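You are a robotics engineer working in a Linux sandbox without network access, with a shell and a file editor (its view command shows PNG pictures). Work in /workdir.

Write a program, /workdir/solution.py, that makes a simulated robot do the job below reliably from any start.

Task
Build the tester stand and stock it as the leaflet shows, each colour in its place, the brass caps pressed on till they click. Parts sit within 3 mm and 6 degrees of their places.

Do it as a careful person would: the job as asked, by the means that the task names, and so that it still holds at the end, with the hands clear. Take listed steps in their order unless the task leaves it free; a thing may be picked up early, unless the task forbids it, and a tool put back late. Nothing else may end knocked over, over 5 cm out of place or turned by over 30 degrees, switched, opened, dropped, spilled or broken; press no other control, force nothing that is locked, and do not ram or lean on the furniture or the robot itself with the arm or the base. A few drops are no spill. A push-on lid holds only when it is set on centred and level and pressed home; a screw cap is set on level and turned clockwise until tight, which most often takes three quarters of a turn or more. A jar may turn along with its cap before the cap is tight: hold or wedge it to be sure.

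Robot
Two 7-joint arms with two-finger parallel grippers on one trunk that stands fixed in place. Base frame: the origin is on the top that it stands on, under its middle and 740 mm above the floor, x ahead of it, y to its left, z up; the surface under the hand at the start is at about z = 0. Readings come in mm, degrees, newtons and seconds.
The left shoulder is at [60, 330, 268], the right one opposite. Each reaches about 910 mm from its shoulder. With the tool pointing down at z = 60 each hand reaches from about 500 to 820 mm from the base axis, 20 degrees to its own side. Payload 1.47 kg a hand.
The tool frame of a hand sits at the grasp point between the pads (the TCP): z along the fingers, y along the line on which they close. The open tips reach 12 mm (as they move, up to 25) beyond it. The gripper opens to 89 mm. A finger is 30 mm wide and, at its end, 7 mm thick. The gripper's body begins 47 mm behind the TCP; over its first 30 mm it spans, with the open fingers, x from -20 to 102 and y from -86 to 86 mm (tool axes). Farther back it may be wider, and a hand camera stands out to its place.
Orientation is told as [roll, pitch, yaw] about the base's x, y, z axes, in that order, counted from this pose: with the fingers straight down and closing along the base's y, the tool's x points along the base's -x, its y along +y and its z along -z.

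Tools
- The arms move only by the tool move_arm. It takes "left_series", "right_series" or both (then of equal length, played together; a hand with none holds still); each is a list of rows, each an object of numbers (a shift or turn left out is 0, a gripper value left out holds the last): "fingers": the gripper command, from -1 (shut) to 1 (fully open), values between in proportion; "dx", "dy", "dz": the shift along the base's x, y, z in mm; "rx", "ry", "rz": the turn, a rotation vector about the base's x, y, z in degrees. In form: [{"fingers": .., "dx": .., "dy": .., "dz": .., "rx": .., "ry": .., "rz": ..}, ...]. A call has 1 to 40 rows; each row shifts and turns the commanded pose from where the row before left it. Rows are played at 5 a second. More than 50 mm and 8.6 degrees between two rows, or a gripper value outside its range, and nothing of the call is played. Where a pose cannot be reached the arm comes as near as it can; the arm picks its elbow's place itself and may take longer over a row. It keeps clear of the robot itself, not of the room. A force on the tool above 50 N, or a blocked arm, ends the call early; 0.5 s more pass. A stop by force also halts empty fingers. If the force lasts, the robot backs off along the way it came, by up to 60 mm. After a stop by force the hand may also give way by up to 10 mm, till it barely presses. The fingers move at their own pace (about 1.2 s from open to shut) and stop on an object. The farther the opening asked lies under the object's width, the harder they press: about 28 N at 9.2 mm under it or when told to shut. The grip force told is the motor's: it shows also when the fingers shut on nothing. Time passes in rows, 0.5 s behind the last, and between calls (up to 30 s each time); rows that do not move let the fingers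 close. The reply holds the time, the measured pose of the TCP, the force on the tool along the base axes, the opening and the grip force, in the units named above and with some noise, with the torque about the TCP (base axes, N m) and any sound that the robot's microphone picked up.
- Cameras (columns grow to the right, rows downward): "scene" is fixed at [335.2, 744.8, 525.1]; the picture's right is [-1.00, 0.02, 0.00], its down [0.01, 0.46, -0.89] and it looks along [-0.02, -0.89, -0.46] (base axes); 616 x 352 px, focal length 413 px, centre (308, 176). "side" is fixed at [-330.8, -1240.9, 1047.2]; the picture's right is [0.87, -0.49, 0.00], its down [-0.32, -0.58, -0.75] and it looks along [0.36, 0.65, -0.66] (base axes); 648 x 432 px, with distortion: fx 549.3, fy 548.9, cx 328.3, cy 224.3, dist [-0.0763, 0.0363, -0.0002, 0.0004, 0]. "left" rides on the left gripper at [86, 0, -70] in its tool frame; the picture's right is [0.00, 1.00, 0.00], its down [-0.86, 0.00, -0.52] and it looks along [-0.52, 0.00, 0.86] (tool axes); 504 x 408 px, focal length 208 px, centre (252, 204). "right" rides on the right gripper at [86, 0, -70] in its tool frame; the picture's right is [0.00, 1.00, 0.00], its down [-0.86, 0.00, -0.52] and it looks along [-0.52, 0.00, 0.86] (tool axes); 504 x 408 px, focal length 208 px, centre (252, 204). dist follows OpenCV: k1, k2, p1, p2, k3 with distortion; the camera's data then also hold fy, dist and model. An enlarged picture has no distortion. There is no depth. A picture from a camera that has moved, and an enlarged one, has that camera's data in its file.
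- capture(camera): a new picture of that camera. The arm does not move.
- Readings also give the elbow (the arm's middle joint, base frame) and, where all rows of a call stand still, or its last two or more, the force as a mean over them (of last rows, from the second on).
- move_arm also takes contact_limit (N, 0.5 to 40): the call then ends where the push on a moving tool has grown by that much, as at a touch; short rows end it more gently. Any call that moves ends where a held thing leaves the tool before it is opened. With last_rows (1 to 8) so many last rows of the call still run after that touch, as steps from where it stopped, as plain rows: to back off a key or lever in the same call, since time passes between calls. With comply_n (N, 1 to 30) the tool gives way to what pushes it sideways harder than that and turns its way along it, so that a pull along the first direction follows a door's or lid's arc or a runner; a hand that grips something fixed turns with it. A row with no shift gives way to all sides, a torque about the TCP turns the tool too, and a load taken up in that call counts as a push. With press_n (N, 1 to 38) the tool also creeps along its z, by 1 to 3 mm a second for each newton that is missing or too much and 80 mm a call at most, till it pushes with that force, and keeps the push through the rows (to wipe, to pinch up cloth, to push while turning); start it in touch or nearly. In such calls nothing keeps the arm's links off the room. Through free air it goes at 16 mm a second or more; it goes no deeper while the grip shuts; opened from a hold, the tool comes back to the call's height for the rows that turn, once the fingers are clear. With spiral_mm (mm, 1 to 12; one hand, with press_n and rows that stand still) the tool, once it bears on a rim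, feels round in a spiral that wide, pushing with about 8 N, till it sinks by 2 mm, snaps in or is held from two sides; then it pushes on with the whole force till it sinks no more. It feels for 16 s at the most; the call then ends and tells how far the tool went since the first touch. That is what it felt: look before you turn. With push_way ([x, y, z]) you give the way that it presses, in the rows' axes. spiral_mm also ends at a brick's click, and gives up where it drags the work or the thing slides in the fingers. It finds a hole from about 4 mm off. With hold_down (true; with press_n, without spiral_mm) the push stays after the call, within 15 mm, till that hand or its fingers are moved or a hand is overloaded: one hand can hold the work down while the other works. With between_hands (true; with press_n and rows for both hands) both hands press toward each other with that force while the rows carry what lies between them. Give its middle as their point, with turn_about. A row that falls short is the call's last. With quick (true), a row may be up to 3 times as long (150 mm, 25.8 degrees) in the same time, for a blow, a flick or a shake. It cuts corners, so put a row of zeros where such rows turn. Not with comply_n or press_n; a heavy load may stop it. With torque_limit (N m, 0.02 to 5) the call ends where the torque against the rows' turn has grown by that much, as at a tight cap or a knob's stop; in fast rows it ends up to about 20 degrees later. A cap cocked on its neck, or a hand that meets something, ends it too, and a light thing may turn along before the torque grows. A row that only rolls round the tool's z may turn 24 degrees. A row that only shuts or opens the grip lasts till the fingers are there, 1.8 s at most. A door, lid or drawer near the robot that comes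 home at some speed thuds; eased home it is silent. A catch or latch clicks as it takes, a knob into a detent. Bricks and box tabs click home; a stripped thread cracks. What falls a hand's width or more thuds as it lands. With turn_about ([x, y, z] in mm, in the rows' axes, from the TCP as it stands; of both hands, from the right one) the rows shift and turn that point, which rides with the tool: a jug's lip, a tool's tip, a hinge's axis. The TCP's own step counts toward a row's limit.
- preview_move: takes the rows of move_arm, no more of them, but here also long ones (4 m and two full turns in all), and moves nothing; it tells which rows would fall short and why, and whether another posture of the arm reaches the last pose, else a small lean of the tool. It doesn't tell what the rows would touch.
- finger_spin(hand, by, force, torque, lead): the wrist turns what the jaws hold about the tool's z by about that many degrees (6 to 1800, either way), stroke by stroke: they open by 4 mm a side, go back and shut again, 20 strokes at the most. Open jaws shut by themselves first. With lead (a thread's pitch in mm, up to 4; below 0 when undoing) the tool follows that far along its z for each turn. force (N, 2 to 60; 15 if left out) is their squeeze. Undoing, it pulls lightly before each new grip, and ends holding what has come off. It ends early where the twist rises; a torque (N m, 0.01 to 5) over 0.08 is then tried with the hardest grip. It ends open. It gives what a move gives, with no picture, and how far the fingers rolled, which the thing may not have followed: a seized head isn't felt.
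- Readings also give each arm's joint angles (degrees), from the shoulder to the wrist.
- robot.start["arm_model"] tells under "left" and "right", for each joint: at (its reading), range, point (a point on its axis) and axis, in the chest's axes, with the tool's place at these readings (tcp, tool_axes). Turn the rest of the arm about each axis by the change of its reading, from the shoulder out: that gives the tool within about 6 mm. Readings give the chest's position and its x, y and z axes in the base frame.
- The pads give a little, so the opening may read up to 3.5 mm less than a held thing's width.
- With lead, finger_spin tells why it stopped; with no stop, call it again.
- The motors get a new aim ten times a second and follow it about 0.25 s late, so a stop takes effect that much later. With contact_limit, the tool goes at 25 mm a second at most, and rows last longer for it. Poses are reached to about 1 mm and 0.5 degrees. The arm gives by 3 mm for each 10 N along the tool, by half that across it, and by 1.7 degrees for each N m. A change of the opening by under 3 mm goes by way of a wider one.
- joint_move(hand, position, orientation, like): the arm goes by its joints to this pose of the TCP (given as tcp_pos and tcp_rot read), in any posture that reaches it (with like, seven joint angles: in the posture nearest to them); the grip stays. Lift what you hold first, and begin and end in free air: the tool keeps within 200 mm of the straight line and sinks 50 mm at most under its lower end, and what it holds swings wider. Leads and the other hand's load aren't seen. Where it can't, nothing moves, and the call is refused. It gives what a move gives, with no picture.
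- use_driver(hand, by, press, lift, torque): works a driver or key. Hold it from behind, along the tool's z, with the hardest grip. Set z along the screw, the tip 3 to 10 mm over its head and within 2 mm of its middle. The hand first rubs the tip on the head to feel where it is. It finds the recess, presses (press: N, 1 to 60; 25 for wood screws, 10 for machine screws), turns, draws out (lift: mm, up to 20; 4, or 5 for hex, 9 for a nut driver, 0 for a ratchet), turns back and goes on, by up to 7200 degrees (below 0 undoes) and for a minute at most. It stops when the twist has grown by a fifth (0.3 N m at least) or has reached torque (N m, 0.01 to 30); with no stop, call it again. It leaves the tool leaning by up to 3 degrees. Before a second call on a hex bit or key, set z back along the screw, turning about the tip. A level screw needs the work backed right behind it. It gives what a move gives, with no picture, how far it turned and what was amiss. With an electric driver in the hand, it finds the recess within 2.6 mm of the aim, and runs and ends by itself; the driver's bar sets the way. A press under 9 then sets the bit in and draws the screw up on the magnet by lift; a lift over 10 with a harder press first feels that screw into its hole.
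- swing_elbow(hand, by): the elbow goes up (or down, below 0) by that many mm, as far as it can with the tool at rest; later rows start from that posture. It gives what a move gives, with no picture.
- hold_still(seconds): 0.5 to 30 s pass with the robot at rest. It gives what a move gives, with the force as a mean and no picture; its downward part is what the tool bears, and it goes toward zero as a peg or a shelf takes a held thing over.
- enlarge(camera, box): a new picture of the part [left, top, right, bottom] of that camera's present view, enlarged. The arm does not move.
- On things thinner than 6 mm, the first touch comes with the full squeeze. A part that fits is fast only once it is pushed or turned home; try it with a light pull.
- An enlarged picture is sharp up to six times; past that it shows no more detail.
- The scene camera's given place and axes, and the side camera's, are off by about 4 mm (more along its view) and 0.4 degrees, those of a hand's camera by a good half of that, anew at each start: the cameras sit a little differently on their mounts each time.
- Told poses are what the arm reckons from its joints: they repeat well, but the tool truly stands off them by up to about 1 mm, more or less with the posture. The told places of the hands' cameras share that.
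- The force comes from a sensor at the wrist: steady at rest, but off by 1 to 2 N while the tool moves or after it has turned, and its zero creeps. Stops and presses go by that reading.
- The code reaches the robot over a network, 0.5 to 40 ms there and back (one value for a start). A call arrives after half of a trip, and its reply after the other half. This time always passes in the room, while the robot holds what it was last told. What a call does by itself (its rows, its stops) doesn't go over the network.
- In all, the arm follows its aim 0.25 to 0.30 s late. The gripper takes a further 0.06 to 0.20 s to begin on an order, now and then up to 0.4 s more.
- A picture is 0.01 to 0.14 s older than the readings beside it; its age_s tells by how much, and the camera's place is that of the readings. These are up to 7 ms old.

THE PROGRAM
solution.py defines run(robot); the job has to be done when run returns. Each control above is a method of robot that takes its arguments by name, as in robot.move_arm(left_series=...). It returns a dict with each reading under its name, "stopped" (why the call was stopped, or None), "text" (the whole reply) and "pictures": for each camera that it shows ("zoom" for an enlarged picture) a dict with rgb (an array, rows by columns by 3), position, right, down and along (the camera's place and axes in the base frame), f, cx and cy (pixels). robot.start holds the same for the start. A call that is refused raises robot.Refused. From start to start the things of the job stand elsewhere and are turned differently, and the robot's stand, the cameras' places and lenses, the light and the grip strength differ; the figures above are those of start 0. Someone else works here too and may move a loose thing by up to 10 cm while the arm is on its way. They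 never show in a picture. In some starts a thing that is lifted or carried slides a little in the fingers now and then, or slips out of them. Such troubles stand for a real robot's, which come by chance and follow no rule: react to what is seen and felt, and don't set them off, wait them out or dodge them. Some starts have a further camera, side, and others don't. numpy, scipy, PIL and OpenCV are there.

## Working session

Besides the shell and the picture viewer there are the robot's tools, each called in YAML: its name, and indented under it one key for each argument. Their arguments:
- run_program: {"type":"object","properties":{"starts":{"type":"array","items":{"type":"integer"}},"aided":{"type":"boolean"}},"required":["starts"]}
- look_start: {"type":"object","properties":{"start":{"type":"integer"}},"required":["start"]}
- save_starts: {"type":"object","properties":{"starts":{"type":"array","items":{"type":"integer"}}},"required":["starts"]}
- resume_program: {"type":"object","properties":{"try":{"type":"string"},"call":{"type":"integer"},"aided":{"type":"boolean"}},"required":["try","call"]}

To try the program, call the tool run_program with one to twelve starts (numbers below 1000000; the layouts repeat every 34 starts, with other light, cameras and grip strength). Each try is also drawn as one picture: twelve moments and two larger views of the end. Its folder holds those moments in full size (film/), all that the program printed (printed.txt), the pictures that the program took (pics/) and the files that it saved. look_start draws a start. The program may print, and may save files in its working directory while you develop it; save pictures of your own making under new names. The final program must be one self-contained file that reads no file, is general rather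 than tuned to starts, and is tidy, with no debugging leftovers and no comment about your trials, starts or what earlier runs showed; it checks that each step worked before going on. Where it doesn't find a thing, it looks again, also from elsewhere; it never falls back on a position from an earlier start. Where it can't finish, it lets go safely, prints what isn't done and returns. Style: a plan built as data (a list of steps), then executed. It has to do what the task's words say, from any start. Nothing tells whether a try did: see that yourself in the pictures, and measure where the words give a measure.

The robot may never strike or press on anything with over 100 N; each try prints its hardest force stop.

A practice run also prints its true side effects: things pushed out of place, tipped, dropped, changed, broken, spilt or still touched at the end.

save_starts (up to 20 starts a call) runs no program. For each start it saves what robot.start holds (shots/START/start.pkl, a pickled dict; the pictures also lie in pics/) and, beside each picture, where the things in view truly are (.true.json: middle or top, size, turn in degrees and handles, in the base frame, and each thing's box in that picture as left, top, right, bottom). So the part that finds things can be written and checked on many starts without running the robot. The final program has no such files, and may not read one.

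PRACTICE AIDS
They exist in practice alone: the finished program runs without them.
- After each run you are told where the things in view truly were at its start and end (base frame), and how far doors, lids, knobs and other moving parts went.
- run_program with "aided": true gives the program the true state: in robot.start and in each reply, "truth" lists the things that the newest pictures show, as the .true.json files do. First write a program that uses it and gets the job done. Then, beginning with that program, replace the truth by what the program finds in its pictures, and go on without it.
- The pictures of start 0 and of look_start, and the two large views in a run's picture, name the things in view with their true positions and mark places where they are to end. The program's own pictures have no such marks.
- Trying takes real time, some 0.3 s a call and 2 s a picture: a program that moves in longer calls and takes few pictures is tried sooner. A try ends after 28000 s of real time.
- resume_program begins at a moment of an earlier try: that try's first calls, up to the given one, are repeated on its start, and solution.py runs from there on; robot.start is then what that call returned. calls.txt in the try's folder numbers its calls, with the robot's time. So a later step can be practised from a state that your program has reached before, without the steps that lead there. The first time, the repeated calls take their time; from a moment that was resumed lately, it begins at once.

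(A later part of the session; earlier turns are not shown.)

```bash
cd /workdir && ls && wc -l src/*.py dev/*.py && cat build.sh && cat dev/exp1.py && cat dev/dbg.py
```

```text
__pycache__
build.sh
dev
m.png
m_scene.png
mont.py
pics
runs
shots
solution.py
src
start0
   176 src/a_geom.py
   166 src/b_arm.py
   217 src/c_parts.py
   324 src/d_vision.py
   225 src/e_motion.py
   193 src/f_finding.py
    90 src/g_grasping.py
   170 src/h_building.py
    14 src/z_main.py
    57 dev/dbg.py
    79 dev/ex.py
    26 dev/exp1.py
    52 dev/kin0.py
  1575 dev/lib.py
    25 dev/mock.py
    37 dev/model_main.py
    34 dev/open0.py
    25 dev/pole.py
    43 dev/replay.py
    27 dev/survey_main.py
    16 dev/t1.py
    23 dev/t2.py
    17 dev/t3.py
     9 dev/t4.py
    22 dev/t5.py
    14 dev/t6.py
    24 dev/t7.py
    36 dev/t8.py
    39 dev/vis.py
  3755 total
#!/bin/bash
# concatenates the sources; further files given as arguments are appended
cd /workdir
cat src/[a-z]_*.py "$@" > solution.py
cat src/[a-z]_*.py > dev/lib.py
python3 -m py_compile solution.py

import os
_MODE=int(os.getcwd().split('start')[-1]) in (2,15)
def _insert(self, arm, step, reach):
    thing = arm.load
    self.hover(arm, reach.part @ inverse(arm.hold), reach.joints)
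    tool = self.measure(arm, step)
    self.glide(arm, shift(z=step.depth + 5) @ tool, contact_limit=6)
    self.line_up(arm, step, step.depth + 4)
    a=self.random.uniform(0,6.28); off=1.8*np.array([np.cos(a),np.sin(a),0])
    self.glide(arm,pose(off)@arm.aim)
    def where(): return twist_between(self.seat(step),matched(step.kind,self.seat(step),thing.pose),thing.pose)
    print(step,'EXP offset',where())
    t=_D.t
    if _MODE: o=dict(spiral_mm=4,press_n=12)
    else: o=dict(press_n=12,comply_n=1.5)
    for k in range(2 if _MODE else 4):
        r=self.play(arm,np.zeros((1 if _MODE else 10,6)),push_way=[0,0,-1],**o)
        print('EXP',o,'%.1fs'%(_D.t-t),where(),arm.force,[l[:250] for l in r['text'].split('\n') if not l.startswith(('left_','right_','t:','chest','pic'))])
        if where()[2]<1.5: break
    if step.click:
        for force in (20, 30, 38):
            r = self.play(arm, np.zeros((8, 6)), press_n=force, push_way=[0, 0, -1])
            print('EXP',force,where(),arm.force,[l[:150] for l in r['text'].split('\n') if not l.startswith(('left_','right_','t:','chest','pic'))])
    self.track_load(arm,[self.look(arm),self.look(arm,apply(thing.pose,thing.kind.corners))]); print('EXP seen',where())
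Builder.insert=_insert

# ---- development logging
import pickle as _pickle, time as _time, traceback as _tb, builtins as _b
np.set_printoptions(suppress=True, precision=1, linewidth=200)
class _D: log=None; t=0; looks=[]; calls=0
def _log(*a):
    if _D.log is None: _D.log=open('log.txt','w')
    _b.print('%4d %4.0f'%(_D.calls,_D.t),*a,file=_D.log,flush=True)
def print(*a): _log('##',*a)
def _wrap(cls,name,after=None,before=None):
    old=getattr(cls,name)
    def new(self,*a,**k):
        c=before(self,*a,**k) if before else None
        r=old(self,*a,**k)
        if after: after(self,r,c,*a,**k)
        return r
    setattr(cls,name,new)
class _Robot:
    def __init__(s,r): s.r=r; s.start=r.start; s.Refused=r.Refused
    def __getattr__(s,n):
        f=getattr(s.r,n)
        def g(**k):
            _D.calls+=1
            try: r=f(**k)
            except s.Refused as e: _log('REFUSED',n,str(e)[:200]); raise
            _D.t=r.get('t',_D.t)
            tx=r.get('text','')
            for l in tx.split('\n'):
                if any(w in l for w in('sound','heard','click','thud','went since')): _log('   TEXT',l[:200])
            return r
        return g
def _state(m): return [(t.kind.name,t.colour,t.pose,t.holder is not None) for t in m.things]
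def _look(m,v,c,arm,*a,**k):
    v.n=_D.calls
    _D.looks.append(dict(n=_D.calls,hand=arm.hand,tool=arm.tool,mount=arm.mount,cast=arm.cast,f=v.f,centre=v.centre,width=arm.width,joints={h:x.joints for h,x in m.arms.items()},other=m.other(arm).balls(),load=m.things.index(arm.load) if arm.load else None,things=_state(m)))
_wrap(Finder,'look',_look)
_names={id(v):k for k,v in dict(FLAT=FLAT,LOOSE=LOOSE,STANDING=STANDING,SEATED=SEATED,GRIPPED=GRIPPED,SLIPPED=SLIPPED).items()}
def _fit(m,f,c,thing,sights,expected,sigma,frame=None):
    fr=central(thing.kind,expected[None])[0] if frame is None else frame
    if len(sights)<5: _log('  fit',thing,[s.view.n for s in sights],'%d/%d n%d'%(100*f.edges,100*f.paint,f.count),_names.get(id(sigma),''),twist_between(fr,expected,f.pose),'' if convincing(f) else 'BAD')
_wrap(Finder,'fit',_fit)
_wrap(Finder,'search',lambda m,f,c,thing,views,*a,**k:_log('  search',thing,f and ('%d/%d n%d'%(100*f.edges,100*f.paint,f.count),apply(f.pose,thing.kind.middle),round(angle(f.pose[:3,2],UP))),'' if convincing(f) else 'BAD'))
_wrap(Finder,'calibrate',lambda m,r,c,th,views:_log('  mounts',len(views),*[twist_between(np.eye(4),np.eye(4),a.mount).round(2).tolist() for a in m.arms.values()]))
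def _play(m,r,c,arm,steps,width=None,**o):
    _log('  play',arm.hand[0],len(steps),np.sum(steps,0),'w%.1f'%arm.width,'F',arm.force,'err',np.r_[arm.tool[:3,3]-arm.aim[:3,3],rotvec(arm.tool@inverse(arm.aim))],'moved',arm.tool[:3,3]-c[:3,3],r['stopped'] or '')
_wrap(Mover,'play',_play,lambda m,arm,*a,**k:arm.tool)
_wrap(Mover,'swing',lambda m,r,c,arm,j,*a:_log('  swing',arm.hand[0],arm.joints.round().astype(int).tolist(),arm.tool[:3,3].round(),'dq %.0f'%np.abs(arm.joints-j).max()))
def _choose(m,ch,c,thing,*a,**k):
    _log('CHOOSE',thing,ch and (ch.arm.hand,'%.1f'%ch.cost,'w%g'%ch.grasp.width,'tilt %d'%round(np.degrees(np.arctan2(ch.grasp.hold[0,2],-ch.grasp.hold[2,2])))))
_wrap(Planner,'choose',_choose)
_run=run
def run(robot):
    t=_time.time()
    try: _run(_Robot(robot))
    except Exception: _log(_tb.format_exc()); _b.print(_tb.format_exc()[-300:])
    _log('END real %.0f cpu %.0f'%(_time.time()-t,_time.process_time()))
    _pickle.dump(_D.looks,open('looks.pkl','wb'))
```

```bash
cd /workdir && cat src/a_geom.py src/b_arm.py src/c_parts.py
```

```text
"""Builds the tester stand and stocks it as its leaflet shows.

The hand cameras find every part by fitting a model of it to their pictures. A planner
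picks hand, grasp and posture, each part is measured in the fingers before it goes in,
and each step is checked by sight before the next one begins. Units: mm, degrees, N.
"""
import itertools
from collections import namedtuple

import cv2
import numpy as np
from scipy.sparse.csgraph import dijkstra
from scipy.spatial.transform import Rotation

# ---------------------------------------------------------------- poses

UP = np.array([0.0, 0.0, 1.0])


def pose(place=(0, 0, 0), axes=None):
    T = np.eye(4)
    T[:3, 3] = place
    if axes is not None:
        T[:3, :3] = axes
    return T


def shift(x=0.0, y=0.0, z=0.0):
    return pose((x, y, z))


def turn(x=0.0, y=0.0, z=0.0):
    """The turn given by a rotation vector in degrees."""
    return pose(axes=Rotation.from_rotvec([x, y, z], degrees=True).as_matrix())


def inverse(T):
    return pose(-T[:3, :3].T @ T[:3, 3], T[:3, :3].T)


def apply(T, points):
    """Points carried by a pose, or by each of a stack of poses."""
    moved = np.asarray(points, float) @ np.swapaxes(T[..., :3, :3], -1, -2)
    return moved + (T[:3, 3] if T.ndim == 2 else T[..., None, :3, 3])


def rotvec(axes):
    return Rotation.from_matrix(axes[:3, :3]).as_rotvec(degrees=True)


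def gap(A, B):
    """Distance and angle between two poses."""
    return (np.linalg.norm(A[:3, 3] - B[:3, 3]),
            np.linalg.norm(rotvec(A[:3, :3] @ B[:3, :3].T)))


def unit(v):
    return v / (np.linalg.norm(v, axis=-1, keepdims=True) + 1e-12)


def angle(a, b):
    return np.degrees(np.arccos(np.clip(unit(a) @ unit(b), -1, 1)))


def heading(v):
    return np.degrees(np.arctan2(v[1], v[0]))


def twisted(T, twists):
    """T moved by each twist (shift, then rotation vector) along its own axes."""
    twists = np.atleast_2d(twists)
    moves = np.tile(np.eye(4), (len(twists), 1, 1))
    moves[:, :3, :3] = Rotation.from_rotvec(twists[:, 3:], degrees=True).as_matrix()
    moves[:, :3, 3] = twists[:, :3]
    return T @ moves


def ramp(values, low, high):
    return np.clip((values - low) / (high - low), 0, 1)


def lattice(*axes):
    return np.array(list(itertools.product(*axes)), float)


def span(half, step):
    n = int(round(half / step))
    return np.arange(-n, n + 1) * step


# ---------------------------------------------------------------- solids

Solid = namedtuple("Solid", "pose half round")


def block(size, middle=(0, 0, 0)):
    return Solid(shift(*middle), np.array(size) / 2.0, False)


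def rod(diameter, low, high):
    half = np.array([diameter, diameter, high - low]) / 2.0
    return Solid(shift(z=(low + high) / 2.0), half, True)


def placed(T, solids):
    return [s._replace(pose=T @ s.pose) for s in solids]


def solid_distance(solid, points):
    local = np.abs((points - solid.pose[:3, 3]) @ solid.pose[:3, :3])
    if solid.round:
        out = np.stack([np.hypot(local[..., 0], local[..., 1]), local[..., 2]], -1) - solid.half[1:]
    else:
        out = local - solid.half
    return np.linalg.norm(np.maximum(out, 0), axis=-1) + np.minimum(out.max(-1), 0)


def room(balls, solids, far=60.0):
    """Least distance between each set of balls (..., n, 4) and the solids, up to `far`."""
    flat = balls.reshape(-1, 4)
    best = np.full(len(flat), far)
    reach = flat[:, 3] + far
    for solid in solids:
        extent = np.abs(solid.pose[:3, :3]) @ solid.half
        near = np.flatnonzero(np.abs(flat[:, 2] - solid.pose[2, 3]) < extent[2] + reach)
        for k in (1, 0):
            near = near[np.abs(flat[near, k] - solid.pose[k, 3]) < extent[k] + reach[near]]
        if len(near):
            found = solid_distance(solid, flat[near, :3]) - flat[near, 3]
            best[near] = np.minimum(best[near], found)
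    return best.reshape(balls.shape[:-1]).min(-1)


def ball_room(a, b):
    """Least distance between two sets of balls, for each of a stack."""
    squares = ((a[..., :3] ** 2).sum(-1)[..., :, None] + (b[..., :3] ** 2).sum(-1)[..., None, :]
               - 2 * a[..., :3] @ np.swapaxes(b[..., :3], -1, -2))
    apart = np.sqrt(np.maximum(squares, 0)) - a[..., :, None, 3] - b[..., None, :, 3]
    return apart.min((-1, -2))


def carried(T, balls):
    centres = apply(T, balls[:, :3])
    return np.concatenate([centres, np.broadcast_to(balls[:, 3:], centres.shape[:-1] + (1,))], -1)


def balls_of(solids, step=16.0):
    """Balls that stand in for the solids in a test for collisions."""
    out = []
    for s in solids:
        radius = min(s.half.min(), 15.0 if s.round else 5.0)
        inner = s.half - radius
        axes = [np.linspace(-h, h, int(np.ceil(2 * h / step)) + 1) for h in inner]
        centres = lattice(*axes)
        if s.round:
            centres[:, :2] = unit(centres[:, :2]) * inner[0]
        out.append(np.c_[apply(s.pose, centres), np.full(len(centres), radius)])
    return np.vstack(out)


def entry(eye, ways, solid, slack=0.0):
    """Where each ray from the eye enters the solid, in lengths of its way; inf if it misses."""
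    start = (eye - solid.pose[:3, 3]) @ solid.pose[:3, :3]
    way = ways @ solid.pose[:3, :3] + 1e-9
    half = solid.half - slack
    a, b = (-half - start) / way, (half - start) / way
    enter, leave = np.minimum(a, b), np.maximum(a, b)
    if solid.round:
        square = way[..., 0] ** 2 + way[..., 1] ** 2
        middle = -(way[..., :2] @ start[:2]) / square
        root = np.sqrt(np.maximum(middle ** 2 - (start[:2] @ start[:2] - half[0] ** 2) / square, 0))
        enter[..., 0], leave[..., 0] = middle - root, middle + root
    enter = np.maximum(np.maximum(enter[..., 0], enter[..., 1]), np.maximum(enter[..., 2], 0))
    return np.where(enter < np.minimum(np.minimum(leave[..., 0], leave[..., 1]), leave[..., 2]), enter, np.inf)


# ---------------------------------------------------------------- the robot's body

HANDS = ("left", "right")
SIDE = {"left": 1.0, "right": -1.0}
SHOULDER = {hand: np.array([60.0, 330.0 * SIDE[hand], 267.9]) for hand in HANDS}
SENSE = {"left": np.array([-1.0, 1, -1, 1, -1, 1, -1]), "right": np.ones(7)}
LIMITS = np.array([[-175, 175], [-116, 118], [-175, 175], [-3, 181],
                   [-175, 175], [-95, 178], [-175, 175]], float)
UPPER_ARM, FOREARM, WRIST = np.array([[52.5, 0, 293], [-77.5, 0, 342.5], [-76, 0, 246.8]])
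FLANGE = np.diag([-1.0, -1.0, 1.0])
DOWN = pose(axes=np.diag([-1.0, 1.0, -1.0]))
CAMERA_TILT = 31.1
MOUNT = shift(85.6, 0, -70.4) @ turn(y=-CAMERA_TILT) @ turn(z=90)
OPEN = 88.8
PARKED = np.array([-30.0, -10, 0, 65, 0, 80, 0])

# The camera mast, the feet of the arms, the table top and the wall behind it.
MAST = [rod(92, 0, 88), block((180, 52, 16), (-17, 0, 92)), block((130, 100, 150), (-135, 0, 780)),
        *placed(shift(-3, 0, 95) @ turn(y=-15), [rod(38, 0, 640)])]
FEET = [solid for hand in HANDS for solid in placed(
    shift(*SHOULDER[hand][:2]), [rod(130, 0, 12), block((50, 60, 50), (-65, 0, 35))])]
TABLE = block((4000, 4000, 200), (0, 0, -100))
WALL = block((200, 4000, 4000), (870, 0, 0))

# Balls (x, y, z, radius) that fill the links of the right arm; the left is its mirror image.
LINK_BALLS = [np.array(link, float) for link in (
    [(0, 0, -235, 52), (0, 0, -175, 48), (0, 0, -115, 48), (0, 0, -55, 48), (0, 0, 0, 48)],
    [(0, 65, 0, 48), (0, 68, 55, 48), (0, 65, 110, 50), (0, 0, 110, 50), (0, 0, 175, 48)],
    [(-40, 0, -70, 46), (0, 10, 0, 46)],
    [(0, -50, 0, 46), (-40, -55, 45, 44), (-77, -30, 80, 46), (-77, 0, 110, 44), (-77, 0, 170, 44)],
    [(0, 0, -130, 42), (0, -30, -80, 38), (0, -60, -35, 35), (0, -55, 0, 40)],
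    [(0, 0, 0, 44), (-40, 0, 0, 44), (-76, 0, -15, 42), (-76, 0, 45, 40), (-76, 0, 85, 38)])]
PALM_BALLS = np.array(
    [(x, y, -57, 11) for x in (-11, 5, 21) for y in (-40, -20, 0, 20, 40)]
    + [(x, y, z, r) for x, z, r in ((5, -78, 28), (3, -104, 32), (0, -132, 36)) for y in (-25, 0, 25)]
    + [(-46, y, z, 11) for y in (-9, 9) for z in (-91, -109)]
    + [(50, 0, -113, 8), (68, 0, -102, 8), (92, -8, -83, 20), (92, 8, -83, 20)], float)


def tip_reach(width):
    """How far the finger tips reach beyond the TCP at this opening."""
    return np.sqrt(54.73 ** 2 - (width / 2 - 9.4) ** 2) - 30.04


def knuckle(width):
    """y and z of the outermost point of a finger's linkage."""
    return 46 + 0.37 * width, -41 - 0.3 * width


def finger_balls(width):
    tip, (y, z) = tip_reach(width), knuckle(width)
    inner = width / 2
    one = [(x, inner + 3, tip - back, 3) for x in (-12.5, -4, 4, 12.5) for back in (3, 12, 24, 37)]
    one += [(x, inner + 8, tip - back, 5) for x in (-4, 4) for back in (15, 25, 35)]
    one += [(x, inner + 10, tip - 46, 8) for x in (-7, 7)]
    one += [(0, (inner + 14 + y) / 2, (tip - 46 + z) / 2, 9), (0, y, z, 9)]
    one = np.array(one, float)
    return np.vstack([one, one * [1, -1, 1, 1]])


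def hand_balls(width):
    return np.vstack([finger_balls(width), PALM_BALLS])


def hand_solids(width):
    """The parts of a hand that hide things from its own camera, with a little to spare."""
    tip, (y, z) = tip_reach(width), knuckle(width)
    out = [block((64, 104, 105), (1, 0, -98))]
    for s in (-1, 1):
        start, end = np.array([0, s * (width / 2 + 11), tip - 46]), np.array([0, s * y, z])
        slope = np.degrees(np.arctan2(end[2] - start[2], end[1] - start[1]))
        link = block((18, np.linalg.norm(end - start) + 18, 24))
        out += [block((33.5, 8, 44), (0, s * (width / 2 + 3), tip - 20.6)),
                block((19, 9, 36), (0, s * (width / 2 + 10), tip - 26)),
                block((31, 20, 36), (0, s * (width / 2 + 10), tip - 55)),
                link._replace(pose=pose((start + end) / 2) @ turn(x=slope))]
    return out


def _about(axis, radians):
    c, s = np.cos(radians), np.sin(radians)
    i, j = (0, 1) if axis == 2 else (2, 0)
    R = np.zeros(np.shape(radians) + (3, 3))
    R[..., axis, axis] = 1
    R[..., i, i], R[..., i, j], R[..., j, i], R[..., j, j] = c, -s, s, c
    return R


def link_poses(hand, joints):
    """Poses of the six links and of the tool, for one posture or a stack of them."""
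    radians = np.radians(np.asarray(joints, float) * SENSE[hand])
    steps = {2: UPPER_ARM, 5: WRIST, 3: FOREARM}
    axes, place, out = np.eye(3), SHOULDER[hand], []
    for k in range(7):
        axes = axes @ _about(1 if k % 2 else 2, radians[..., k])
        if k - 1 in (3, 5):
            place = place + out[-1][..., :3, :3] @ steps[k - 1]
        elif k == 2:
            place = place + axes @ steps[k]
        T = np.zeros(radians.shape[:-1] + (4, 4))
        T[..., :3, :3], T[..., :3, 3], T[..., 3, 3] = axes @ FLANGE if k == 6 else axes, place, 1
        out.append(T)
    return out


def link_balls(hand, links):
    return [carried(T, balls * [1, -SIDE[hand], 1, 1]) for T, balls in zip(links, LINK_BALLS)]


def postures(hand, tool, step=4.0):
    """The postures that put the tool at this pose, one set for each value of the last joint."""
    last = np.radians(span(172, step))
    sixth = tool[:3, :3] @ FLANGE @ _about(2, -last)
    line = tool[:3, 3] - sixth @ WRIST - SHOULDER[hand]
    upper, fore = np.linalg.norm(UPPER_ARM), np.linalg.norm(FOREARM)
    bend = ((line ** 2).sum(1) - upper ** 2 - fore ** 2) / (2 * upper * fore)
    fourth = (np.arccos(np.clip(bend, -1, 1)) + np.arctan2(UPPER_ARM[0], UPPER_ARM[2])
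              - np.arctan2(FOREARM[0], FOREARM[2]))
    folded = UPPER_ARM + _about(1, fourth) @ FOREARM
    slant = np.arctan2(folded[:, 0], folded[:, 2])
    along = unit(line)
    share = (along * sixth[:, :, 1]).sum(1)
    first = unit(sixth[:, :, 1] - share[:, None] * along)
    cosine = -share / (np.tan(fourth - slant) * np.sqrt(1 - share ** 2 + 1e-12))
    valid = (np.abs(bend) < 1) & (np.abs(cosine) < 1)
    sine = np.sqrt(np.clip(1 - cosine ** 2, 0, 1))
    out = []
    for swivel in (1, -1):
        across = cosine[:, None] * first + swivel * sine[:, None] * np.cross(along, first)
        third = np.stack([across, np.cross(along, across), along], -1) @ _about(1, -slant)
        rest = np.swapaxes(third @ _about(1, fourth), 1, 2) @ sixth
        for s in (1, -1):
            out.append(np.stack([
                np.arctan2(s * third[:, 1, 2], s * third[:, 0, 2]),
                s * np.arccos(np.clip(third[:, 2, 2], -1, 1)),
                np.arctan2(s * third[:, 2, 1], -s * third[:, 2, 0]), fourth,
                np.arctan2(-rest[:, 0, 1], rest[:, 1, 1]),
                np.arctan2(-rest[:, 2, 0], rest[:, 2, 2]), last], 1)[valid])
    joints = np.degrees(np.vstack(out)) * SENSE[hand]
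    return joints[joint_slack(joints) > 1.5]


def joint_slack(joints):
    return np.minimum(joints - LIMITS[:, 0], LIMITS[:, 1] - joints).min(-1)


def self_room(links, tool_balls):
    """Room between the far end of an arm and its own column and upper arm."""
    column = np.concatenate(links[:2], -2)
    return np.minimum(ball_room(np.concatenate([links[4], links[5], tool_balls], -2), column),
                      ball_room(tool_balls, np.concatenate([links[2], links[3]], -2)))


def strain(hand, joints):
    """How awkward postures are: elbow low or aside, joints near their ends, arm stretched."""
    links = link_poses(hand, joints)
    elbow, wrist = (links[k][..., :3, 3] - SHOULDER[hand] for k in (2, 4))
    aside = np.abs((elbow * unit(np.cross(wrist, UP))).sum(-1))
    ends = np.minimum(joints - LIMITS[:, 0], LIMITS[:, 1] - joints)
    return (aside / 120 + np.maximum(60 - elbow[..., 2], 0) / 40
            + (np.maximum(14 - ends, 0) ** 2).sum(-1) / 50
            + (np.abs(joints[..., [0, 2, 4]]) ** 2).sum(-1) / 150 ** 2
            + np.maximum(np.linalg.norm(wrist, axis=-1) - 600, 0) ** 2 / 500
            + np.maximum(20 - np.abs(joints[..., 5]), 0) / 10 + 1.5 * (joints[..., 5] < 0))


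# ---------------------------------------------------------------- the parts
# A part's frame has z up from the middle of its foot and x along its length. An edge sample
# is a point, a direction and the normals of the two faces that meet there; a paint sample
# is a point and a normal, filed under a tint ("own" stands for the colour of the thing).


def segment(a, b, first, second, step):
    a, b = np.array(a, float), np.array(b, float)
    count = max(1, round(np.linalg.norm(b - a) / step))
    return [(a + (b - a) * (k + 0.5) / count, unit(b - a), first, second) for k in range(count)]


def prism(outline, thickness, step):
    """The edges of an outline (x, z; anticlockwise from the front) drawn out along y."""
    corners = np.array([(x, 0, z) for x, z in outline], float)
    ahead = np.roll(corners, -1, 0)
    normals, half = unit(np.cross(ahead - corners, [0, -1, 0])), np.array([0, thickness / 2, 0])
    out = []
    for k, (a, b) in enumerate(zip(corners, ahead)):
        out += segment(a - half, a + half, normals[k - 1], normals[k], step)
        for face in (half, -half):
            out += segment(a + face, b + face, normals[k], unit(face), step)
    return out


def slab(length, thickness, low, high, step):
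    x = length / 2
    return prism([(-x, low), (x, low), (x, high), (-x, high)], thickness, step)


def mirrored(half):
    return half + [(-x, z) for x, z in half[::-1]]


def slot(x, y, z, length, width, step, normal=UP):
    corners = [(x + i * length / 2, y + j * width / 2, z) for i, j in ((1, 1), (-1, 1), (-1, -1), (1, -1))]
    return [e for k in range(4) for e in segment(corners[k - 1], corners[k], normal, normal, step)]


def spokes(count):
    angles = np.arange(count) * 2 * np.pi / count
    return np.c_[np.cos(angles), np.sin(angles), np.zeros(count)]


def ring(radius, z, step, x=0.0, y=0.0, faces=(90, 90)):
    """A level circle; `faces` tells how far the normals that meet there point upward."""
    return [((x, y, z) + radius * out, np.cross(UP, out),
             *(np.cos(rise) * out + np.sin(rise) * UP for rise in np.radians(faces)))
            for out in spokes(round(2 * np.pi * radius / step))]


def flank(profile, step):
    """Samples (radius, z, normal's radial and upward part) along a turned profile."""
    return [(p[0], p[2], way[2], -way[0]) for (r0, z0), (r1, z1) in profile
            for p, way, _, _ in segment((r0, 0, z0), (r1, 0, z1), UP, UP, step)]


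def patch(xs, ys, zs, normal):
    return [(point, normal) for point in lattice(xs, ys, zs)]


def band(radius, heights, count=8):
    return [(radius * out + z * UP, out) for out in spokes(count) for z in heights]


def both_faces(xs, thickness, zs):
    return [p for s in (1, -1) for p in patch(xs, [s * thickness / 2], zs, (0, s, 0))]


# The jaws close along the part's y (across = 0) or x (across = 90) on `width`, `x` from its
# middle. The fingers go down to the height `tip`; slanted, they go `reach` past the middle.
Grip = namedtuple("Grip", "across width x tip reach cost")


class Kind:
    """The shape, the look and the handling of one kind of thing."""

    def __init__(self, name, solids, edges, paint, flanks=(), turns=(0, 180), lying=(), grips=()):
        self.name, self.solids, self.turns, self.grips = name, solids, turns, grips
        self.edges, self.flanks = np.array(edges, float), np.array(flanks, float).reshape(-1, 4)
        self.paint = {tint: np.array(samples, float) for tint, samples in paint.items()}
        self.round = bool(len(flanks))
        self.corners = np.vstack([apply(s.pose, s.half * (
            np.vstack([spokes(12) + UP, spokes(12) - UP]) if s.round else lattice(*[(-1, 1)] * 3)))
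            for s in solids])
        self.middle = (self.corners.min(0) + self.corners.max(0)) / 2
        self.radius = np.linalg.norm(self.corners - self.middle, axis=1).max()
        self.rests = [np.eye(4)] + [turn(*way) for way in lying]
        self.balls = balls_of(solids) if grips else None

    def outline(self, eyes, skip=1):
        """Edge points and directions for each eye (in the part's frame), and which face it."""
        points, ways, *normals = np.swapaxes(self.edges[::skip], 0, 1)
        facing = np.maximum(*(eyes @ n.T - (n * points).sum(1) for n in normals)) > 0
        points, ways = (np.broadcast_to(a, (len(eyes),) + a.shape) for a in (points, ways))
        radius, z, outward, upward = self.flanks[::skip].T
        cosine = ((radius - upward * (eyes[:, 2:] - z) / outward)
                  / (np.hypot(eyes[:, :1], eyes[:, 1:2]) + 1e-6))
        for side in (1, -1) if self.round else ():
            around = np.arctan2(eyes[:, 1:2], eyes[:, :1]) + side * np.arccos(np.clip(cosine, -1, 1))
            c, s = np.cos(around), np.sin(around)
            points = np.hstack([points, np.stack([radius * c, radius * s, z + 0 * c], -1)])
            ways = np.hstack([ways, np.stack([-upward * c, -upward * s, outward + 0 * c], -1)])
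            facing = np.hstack([facing, np.abs(cosine) < 0.9])
        return points, ways, facing


COLUMNS = (-93, -31, 31, 93)
COLOURS = ("purple", "pink", "green", "yellow")
ON_SIDE, ON_END, UPSIDE_DOWN = (90, 0, 0), (0, 90, 0), (180, 0, 0)

BASE = Kind(
    "base", [block((300, 172, 26), (0, 0, 13))],
    slot(0, 0, 26, 300, 172, 6)
    + [e for x in COLUMNS for e in ring(20.65, 26, 4, x, -32) + slot(x, -72, 26, 43.2, 5.3, 4)]
    + [e for s in (1, -1) for e in slot(132 * s, 26, 26, 13, 51, 4) + slot(110 * s, 70, 26, 17, 17, 4)],
    {"wood": patch((-140, -62, 0, 62, 140), (-60, 10, 78), [26], UP)}, turns=(0,))
CHEEK = Kind(
    "cheek", [block((50, 12, 60), (0, 0, 30)), block((22, 12, 20), (0, 0, 70))],
    prism(mirrored([(25, 1.5), (25, 60), (11, 60), (11, 78.9)]), 12, 2.5) + slot(0, 0, 80.1, 19.8, 9.8, 2.5),
    {"wood": both_faces((-18, 0, 18), 12, (20, 50)) + patch((-18, 18), [0], [60], UP)},
    lying=[ON_SIDE, ON_END], grips=[Grip(90, 50, 0, 30, 4.5, 0), Grip(0, 12, 0, 40, 16, 1.5)])
SHELF = Kind(
    "shelf", [block((290, 50, 20), (0, 0, 10))],
    slot(0, 0, 20, 290, 50, 5) + slab(290, 50, 0, 20, 14)
    + [e for x in COLUMNS for e in ring(15.5, 20, 3.5, x)]
    + [e for s in (1, -1) for e in slot(132 * s, 0, 20, 13, 23, 3)],
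    {"wood": patch((-118, -62, 0, 62, 118), (-18, 0, 18), [20], UP)},
    grips=[Grip(0, 50, x, 3, 16, abs(x) / 40) for x in (0, -62, 62)])
BOTTLE = Kind(
    "serum bottle", [rod(30, 0, 57), rod(20, 57, 79), rod(9.4, 79, 96)],
    ring(15, 2.4, 3, faces=(-90, 0)) + ring(15.1, 17.3, 3, faces=(0, 0)) + ring(15.2, 50, 3, faces=(0, 0))
    + ring(9.6, 77.9, 2.5, faces=(30, 90)) + ring(4.6, 93.3, 2.5, faces=(10, 60)),
    {"own": band(15, (20, 47)), "dark": band(10, (66, 75), 5) + patch((-6, 6), (-6, 6), [79], UP)
     + patch([0], [0], (90, 94), UP)},
    flank([((15.1, 3), (15.1, 54)), ((10.5, 64), (10.5, 77)), ((4.95, 80), (4.95, 92))], 3),
    turns=range(0, 360, 30), lying=[ON_SIDE], grips=[Grip(0, 30, 0, 32, 12, 0), Grip(0, 30, 0, 20, 12, 0.3)])
JAR = Kind(
    "cream jar", [rod(40, 0, 40)],
    ring(20, 2.2, 3.5, faces=(-90, 0)) + ring(20.1, 15.1, 3, faces=(0, 0))
    + ring(20.2, 38.8, 3, faces=(0, 45)) + ring(18.8, 40.3, 2.5, faces=(45, 90)),
    {"own": band(20, [32]) + patch((-12, 0, 12), (-12, 0, 12), [40], UP)},
    flank([((20.1, 3), (20.1, 38))], 3),
    turns=range(0, 360, 30), lying=[ON_SIDE, UPSIDE_DOWN], grips=[Grip(0, 40, 0, 20, 17, 0), Grip(0, 40, 0, 8, 17, 0.3)])
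PLATE = Kind(
    "name plate", [block((42, 4, 34), (0, 0, 17))], slab(42, 4, 1.2, 34, 2),
    {"own": both_faces((-17, 0, 17), 4, (14, 31)) + patch((-15, -5, 5, 15), [0], [34], UP)},
    lying=[ON_SIDE], grips=[Grip(90, 42, 0, 18.5, 1, 0), Grip(0, 4, 0, 19, 16, 2.5)])
POST = Kind(
    "forked post",
    [block((16, 16, 170), (0, 0, 85))] + [block((16, 5.4, 52), (0, y, 196)) for y in (-5.3, 5.3)],
    [(turn(z=90)[:3, :3] @ np.array(e).T).T for e in prism(
        mirrored([(8, 1.5), (8, 221.6), (2.5, 221.6), (2.5, 170)]), 16, 3)],
    {"brown": band(8, (40, 90, 140, 165), 4)},
    lying=[ON_SIDE, ON_END],
    grips=[Grip(across, 16, 0, tip, 6.5, cost) for across in (0, 90) for tip, cost in ((170, 0), (115, 0.5))])
SIGN = Kind(
    "header sign", [block((256, 4, 38), (0, 0, 33)), block((202, 4, 14), (0, 0, 7))],
    prism(mirrored([(101, 1.2), (101, 15.2), (128, 15.2), (128, 52)]), 4, 3),
    {"green": both_faces((-115, -90, -70, 70, 90, 115), 4, (25, 45)) + patch(span(100, 40), [0], [52], UP)},
    lying=[ON_SIDE], grips=[Grip(0, 4, -36, 22, 16, 0), Grip(0, 4, 0, 22, 16, 1)])
CAP = Kind(
    "brass cap", [block((23.2, 23.2, 13), (0, 0, 6.5))],
    slab(23.2, 23.2, 0, 10.2, 2.5) + slot(0, 0, 13, 22.4, 22.4, 2.5),
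    {"brass": patch((-7, 0, 7), (-7, 0, 7), [13], UP) + band(11.6, [6], 4)},
    turns=range(0, 360, 90), lying=[ON_SIDE, UPSIDE_DOWN], grips=[Grip(0, 23.2, 0, 2.5, 9.5, 0)])

# Where the rack holds its parts, and the size of each holder.
RACK_PLACES = ([(CHEEK, shift(x, 30, 9), (60, 21, 8)) for x in (-105, -20)]
               + [(PLATE, shift(x, 88, 9) @ turn(z=90), (52, 13, 8)) for x in (-120, -65, -10, 45)]
               + [(POST, shift(115, y, 9) @ turn(z=90), (26, 26, 24)) for y in (85, 30)]
               + [(SIGN, shift(0, -25, 9), (212, 13, 10))])
RACK = Kind(
    "rack", [block((300, 240, 9), (0, 0, 4.5))]
    + [s for _, T, size in RACK_PLACES for s in placed(T, [block(size, (0, 0, size[2] / 2))])],
    slot(0, 0, 9, 300, 240, 6),
    {"wood": patch(span(130, 65), (-100, -60, 0, 65), [9], UP),
     "green": [(point + (0, -25, 9), normal) for point, normal in SIGN.paint["green"]]}, turns=(0,))
BOARD = Kind("board", [block((250, 230, 9), (0, 0, 4.5))], slot(0, 0, 9, 250, 230, 6),
             {"wood": patch(span(110, 55), span(100, 50), [9], UP)})

# The leaflet leans back; its plan view shows the colours of the four columns as discs.
PAGE = turn(x=55)
PAGE_RULES = [((-210, 0), (210, 0)), ((-210, 0), (-210, 297)), ((210, 0), (210, 297))]
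DISCS = apply(PAGE, [(x, 29, 4) for x in (88, 113, 138, 163)])
LEAFLET = Kind(
    "leaflet", placed(PAGE, [block((424, 300, 8), (0, 148, 0))]) + [block((424, 110, 130), (0, 150, 65))],
    [np.array(e) @ PAGE[:3, :3].T for e in slot(127, 41, 4, 121, 64, 5) + [
        e for a, b in PAGE_RULES for e in segment((*a, 4), (*b, 4), UP, UP, 10)]],
    {"wood": np.array(patch((73, 100, 125, 150, 178), (18, 41, 60), [4], UP)) @ PAGE[:3, :3].T}, turns=(0,))


class Thing:
    """One thing on the table. `pose` is None while its place is not known."""

    def __init__(self, kind, colour=None):
        self.kind, self.colour = kind, colour
        self.pose = self.holder = None

    def __str__(self):
        return f"{self.colour} {self.kind.name}" if self.colour else self.kind.name

    def solids(self):
        return placed(self.pose, self.kind.solids)

    def middle(self):
        return apply(self.pose, self.kind.middle)


def matched(kind, T, like):
    """Of the poses in which the part looks as it does at T, the one nearest to `like`."""
    relative = T[:3, :3].T @ like[:3, :3]
    twist = heading((relative[0, 0] + relative[1, 1], relative[1, 0] - relative[0, 1]))
    step = 360 / len(kind.turns)
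    return T @ turn(z=twist if kind.round else step * round(twist / step))
```

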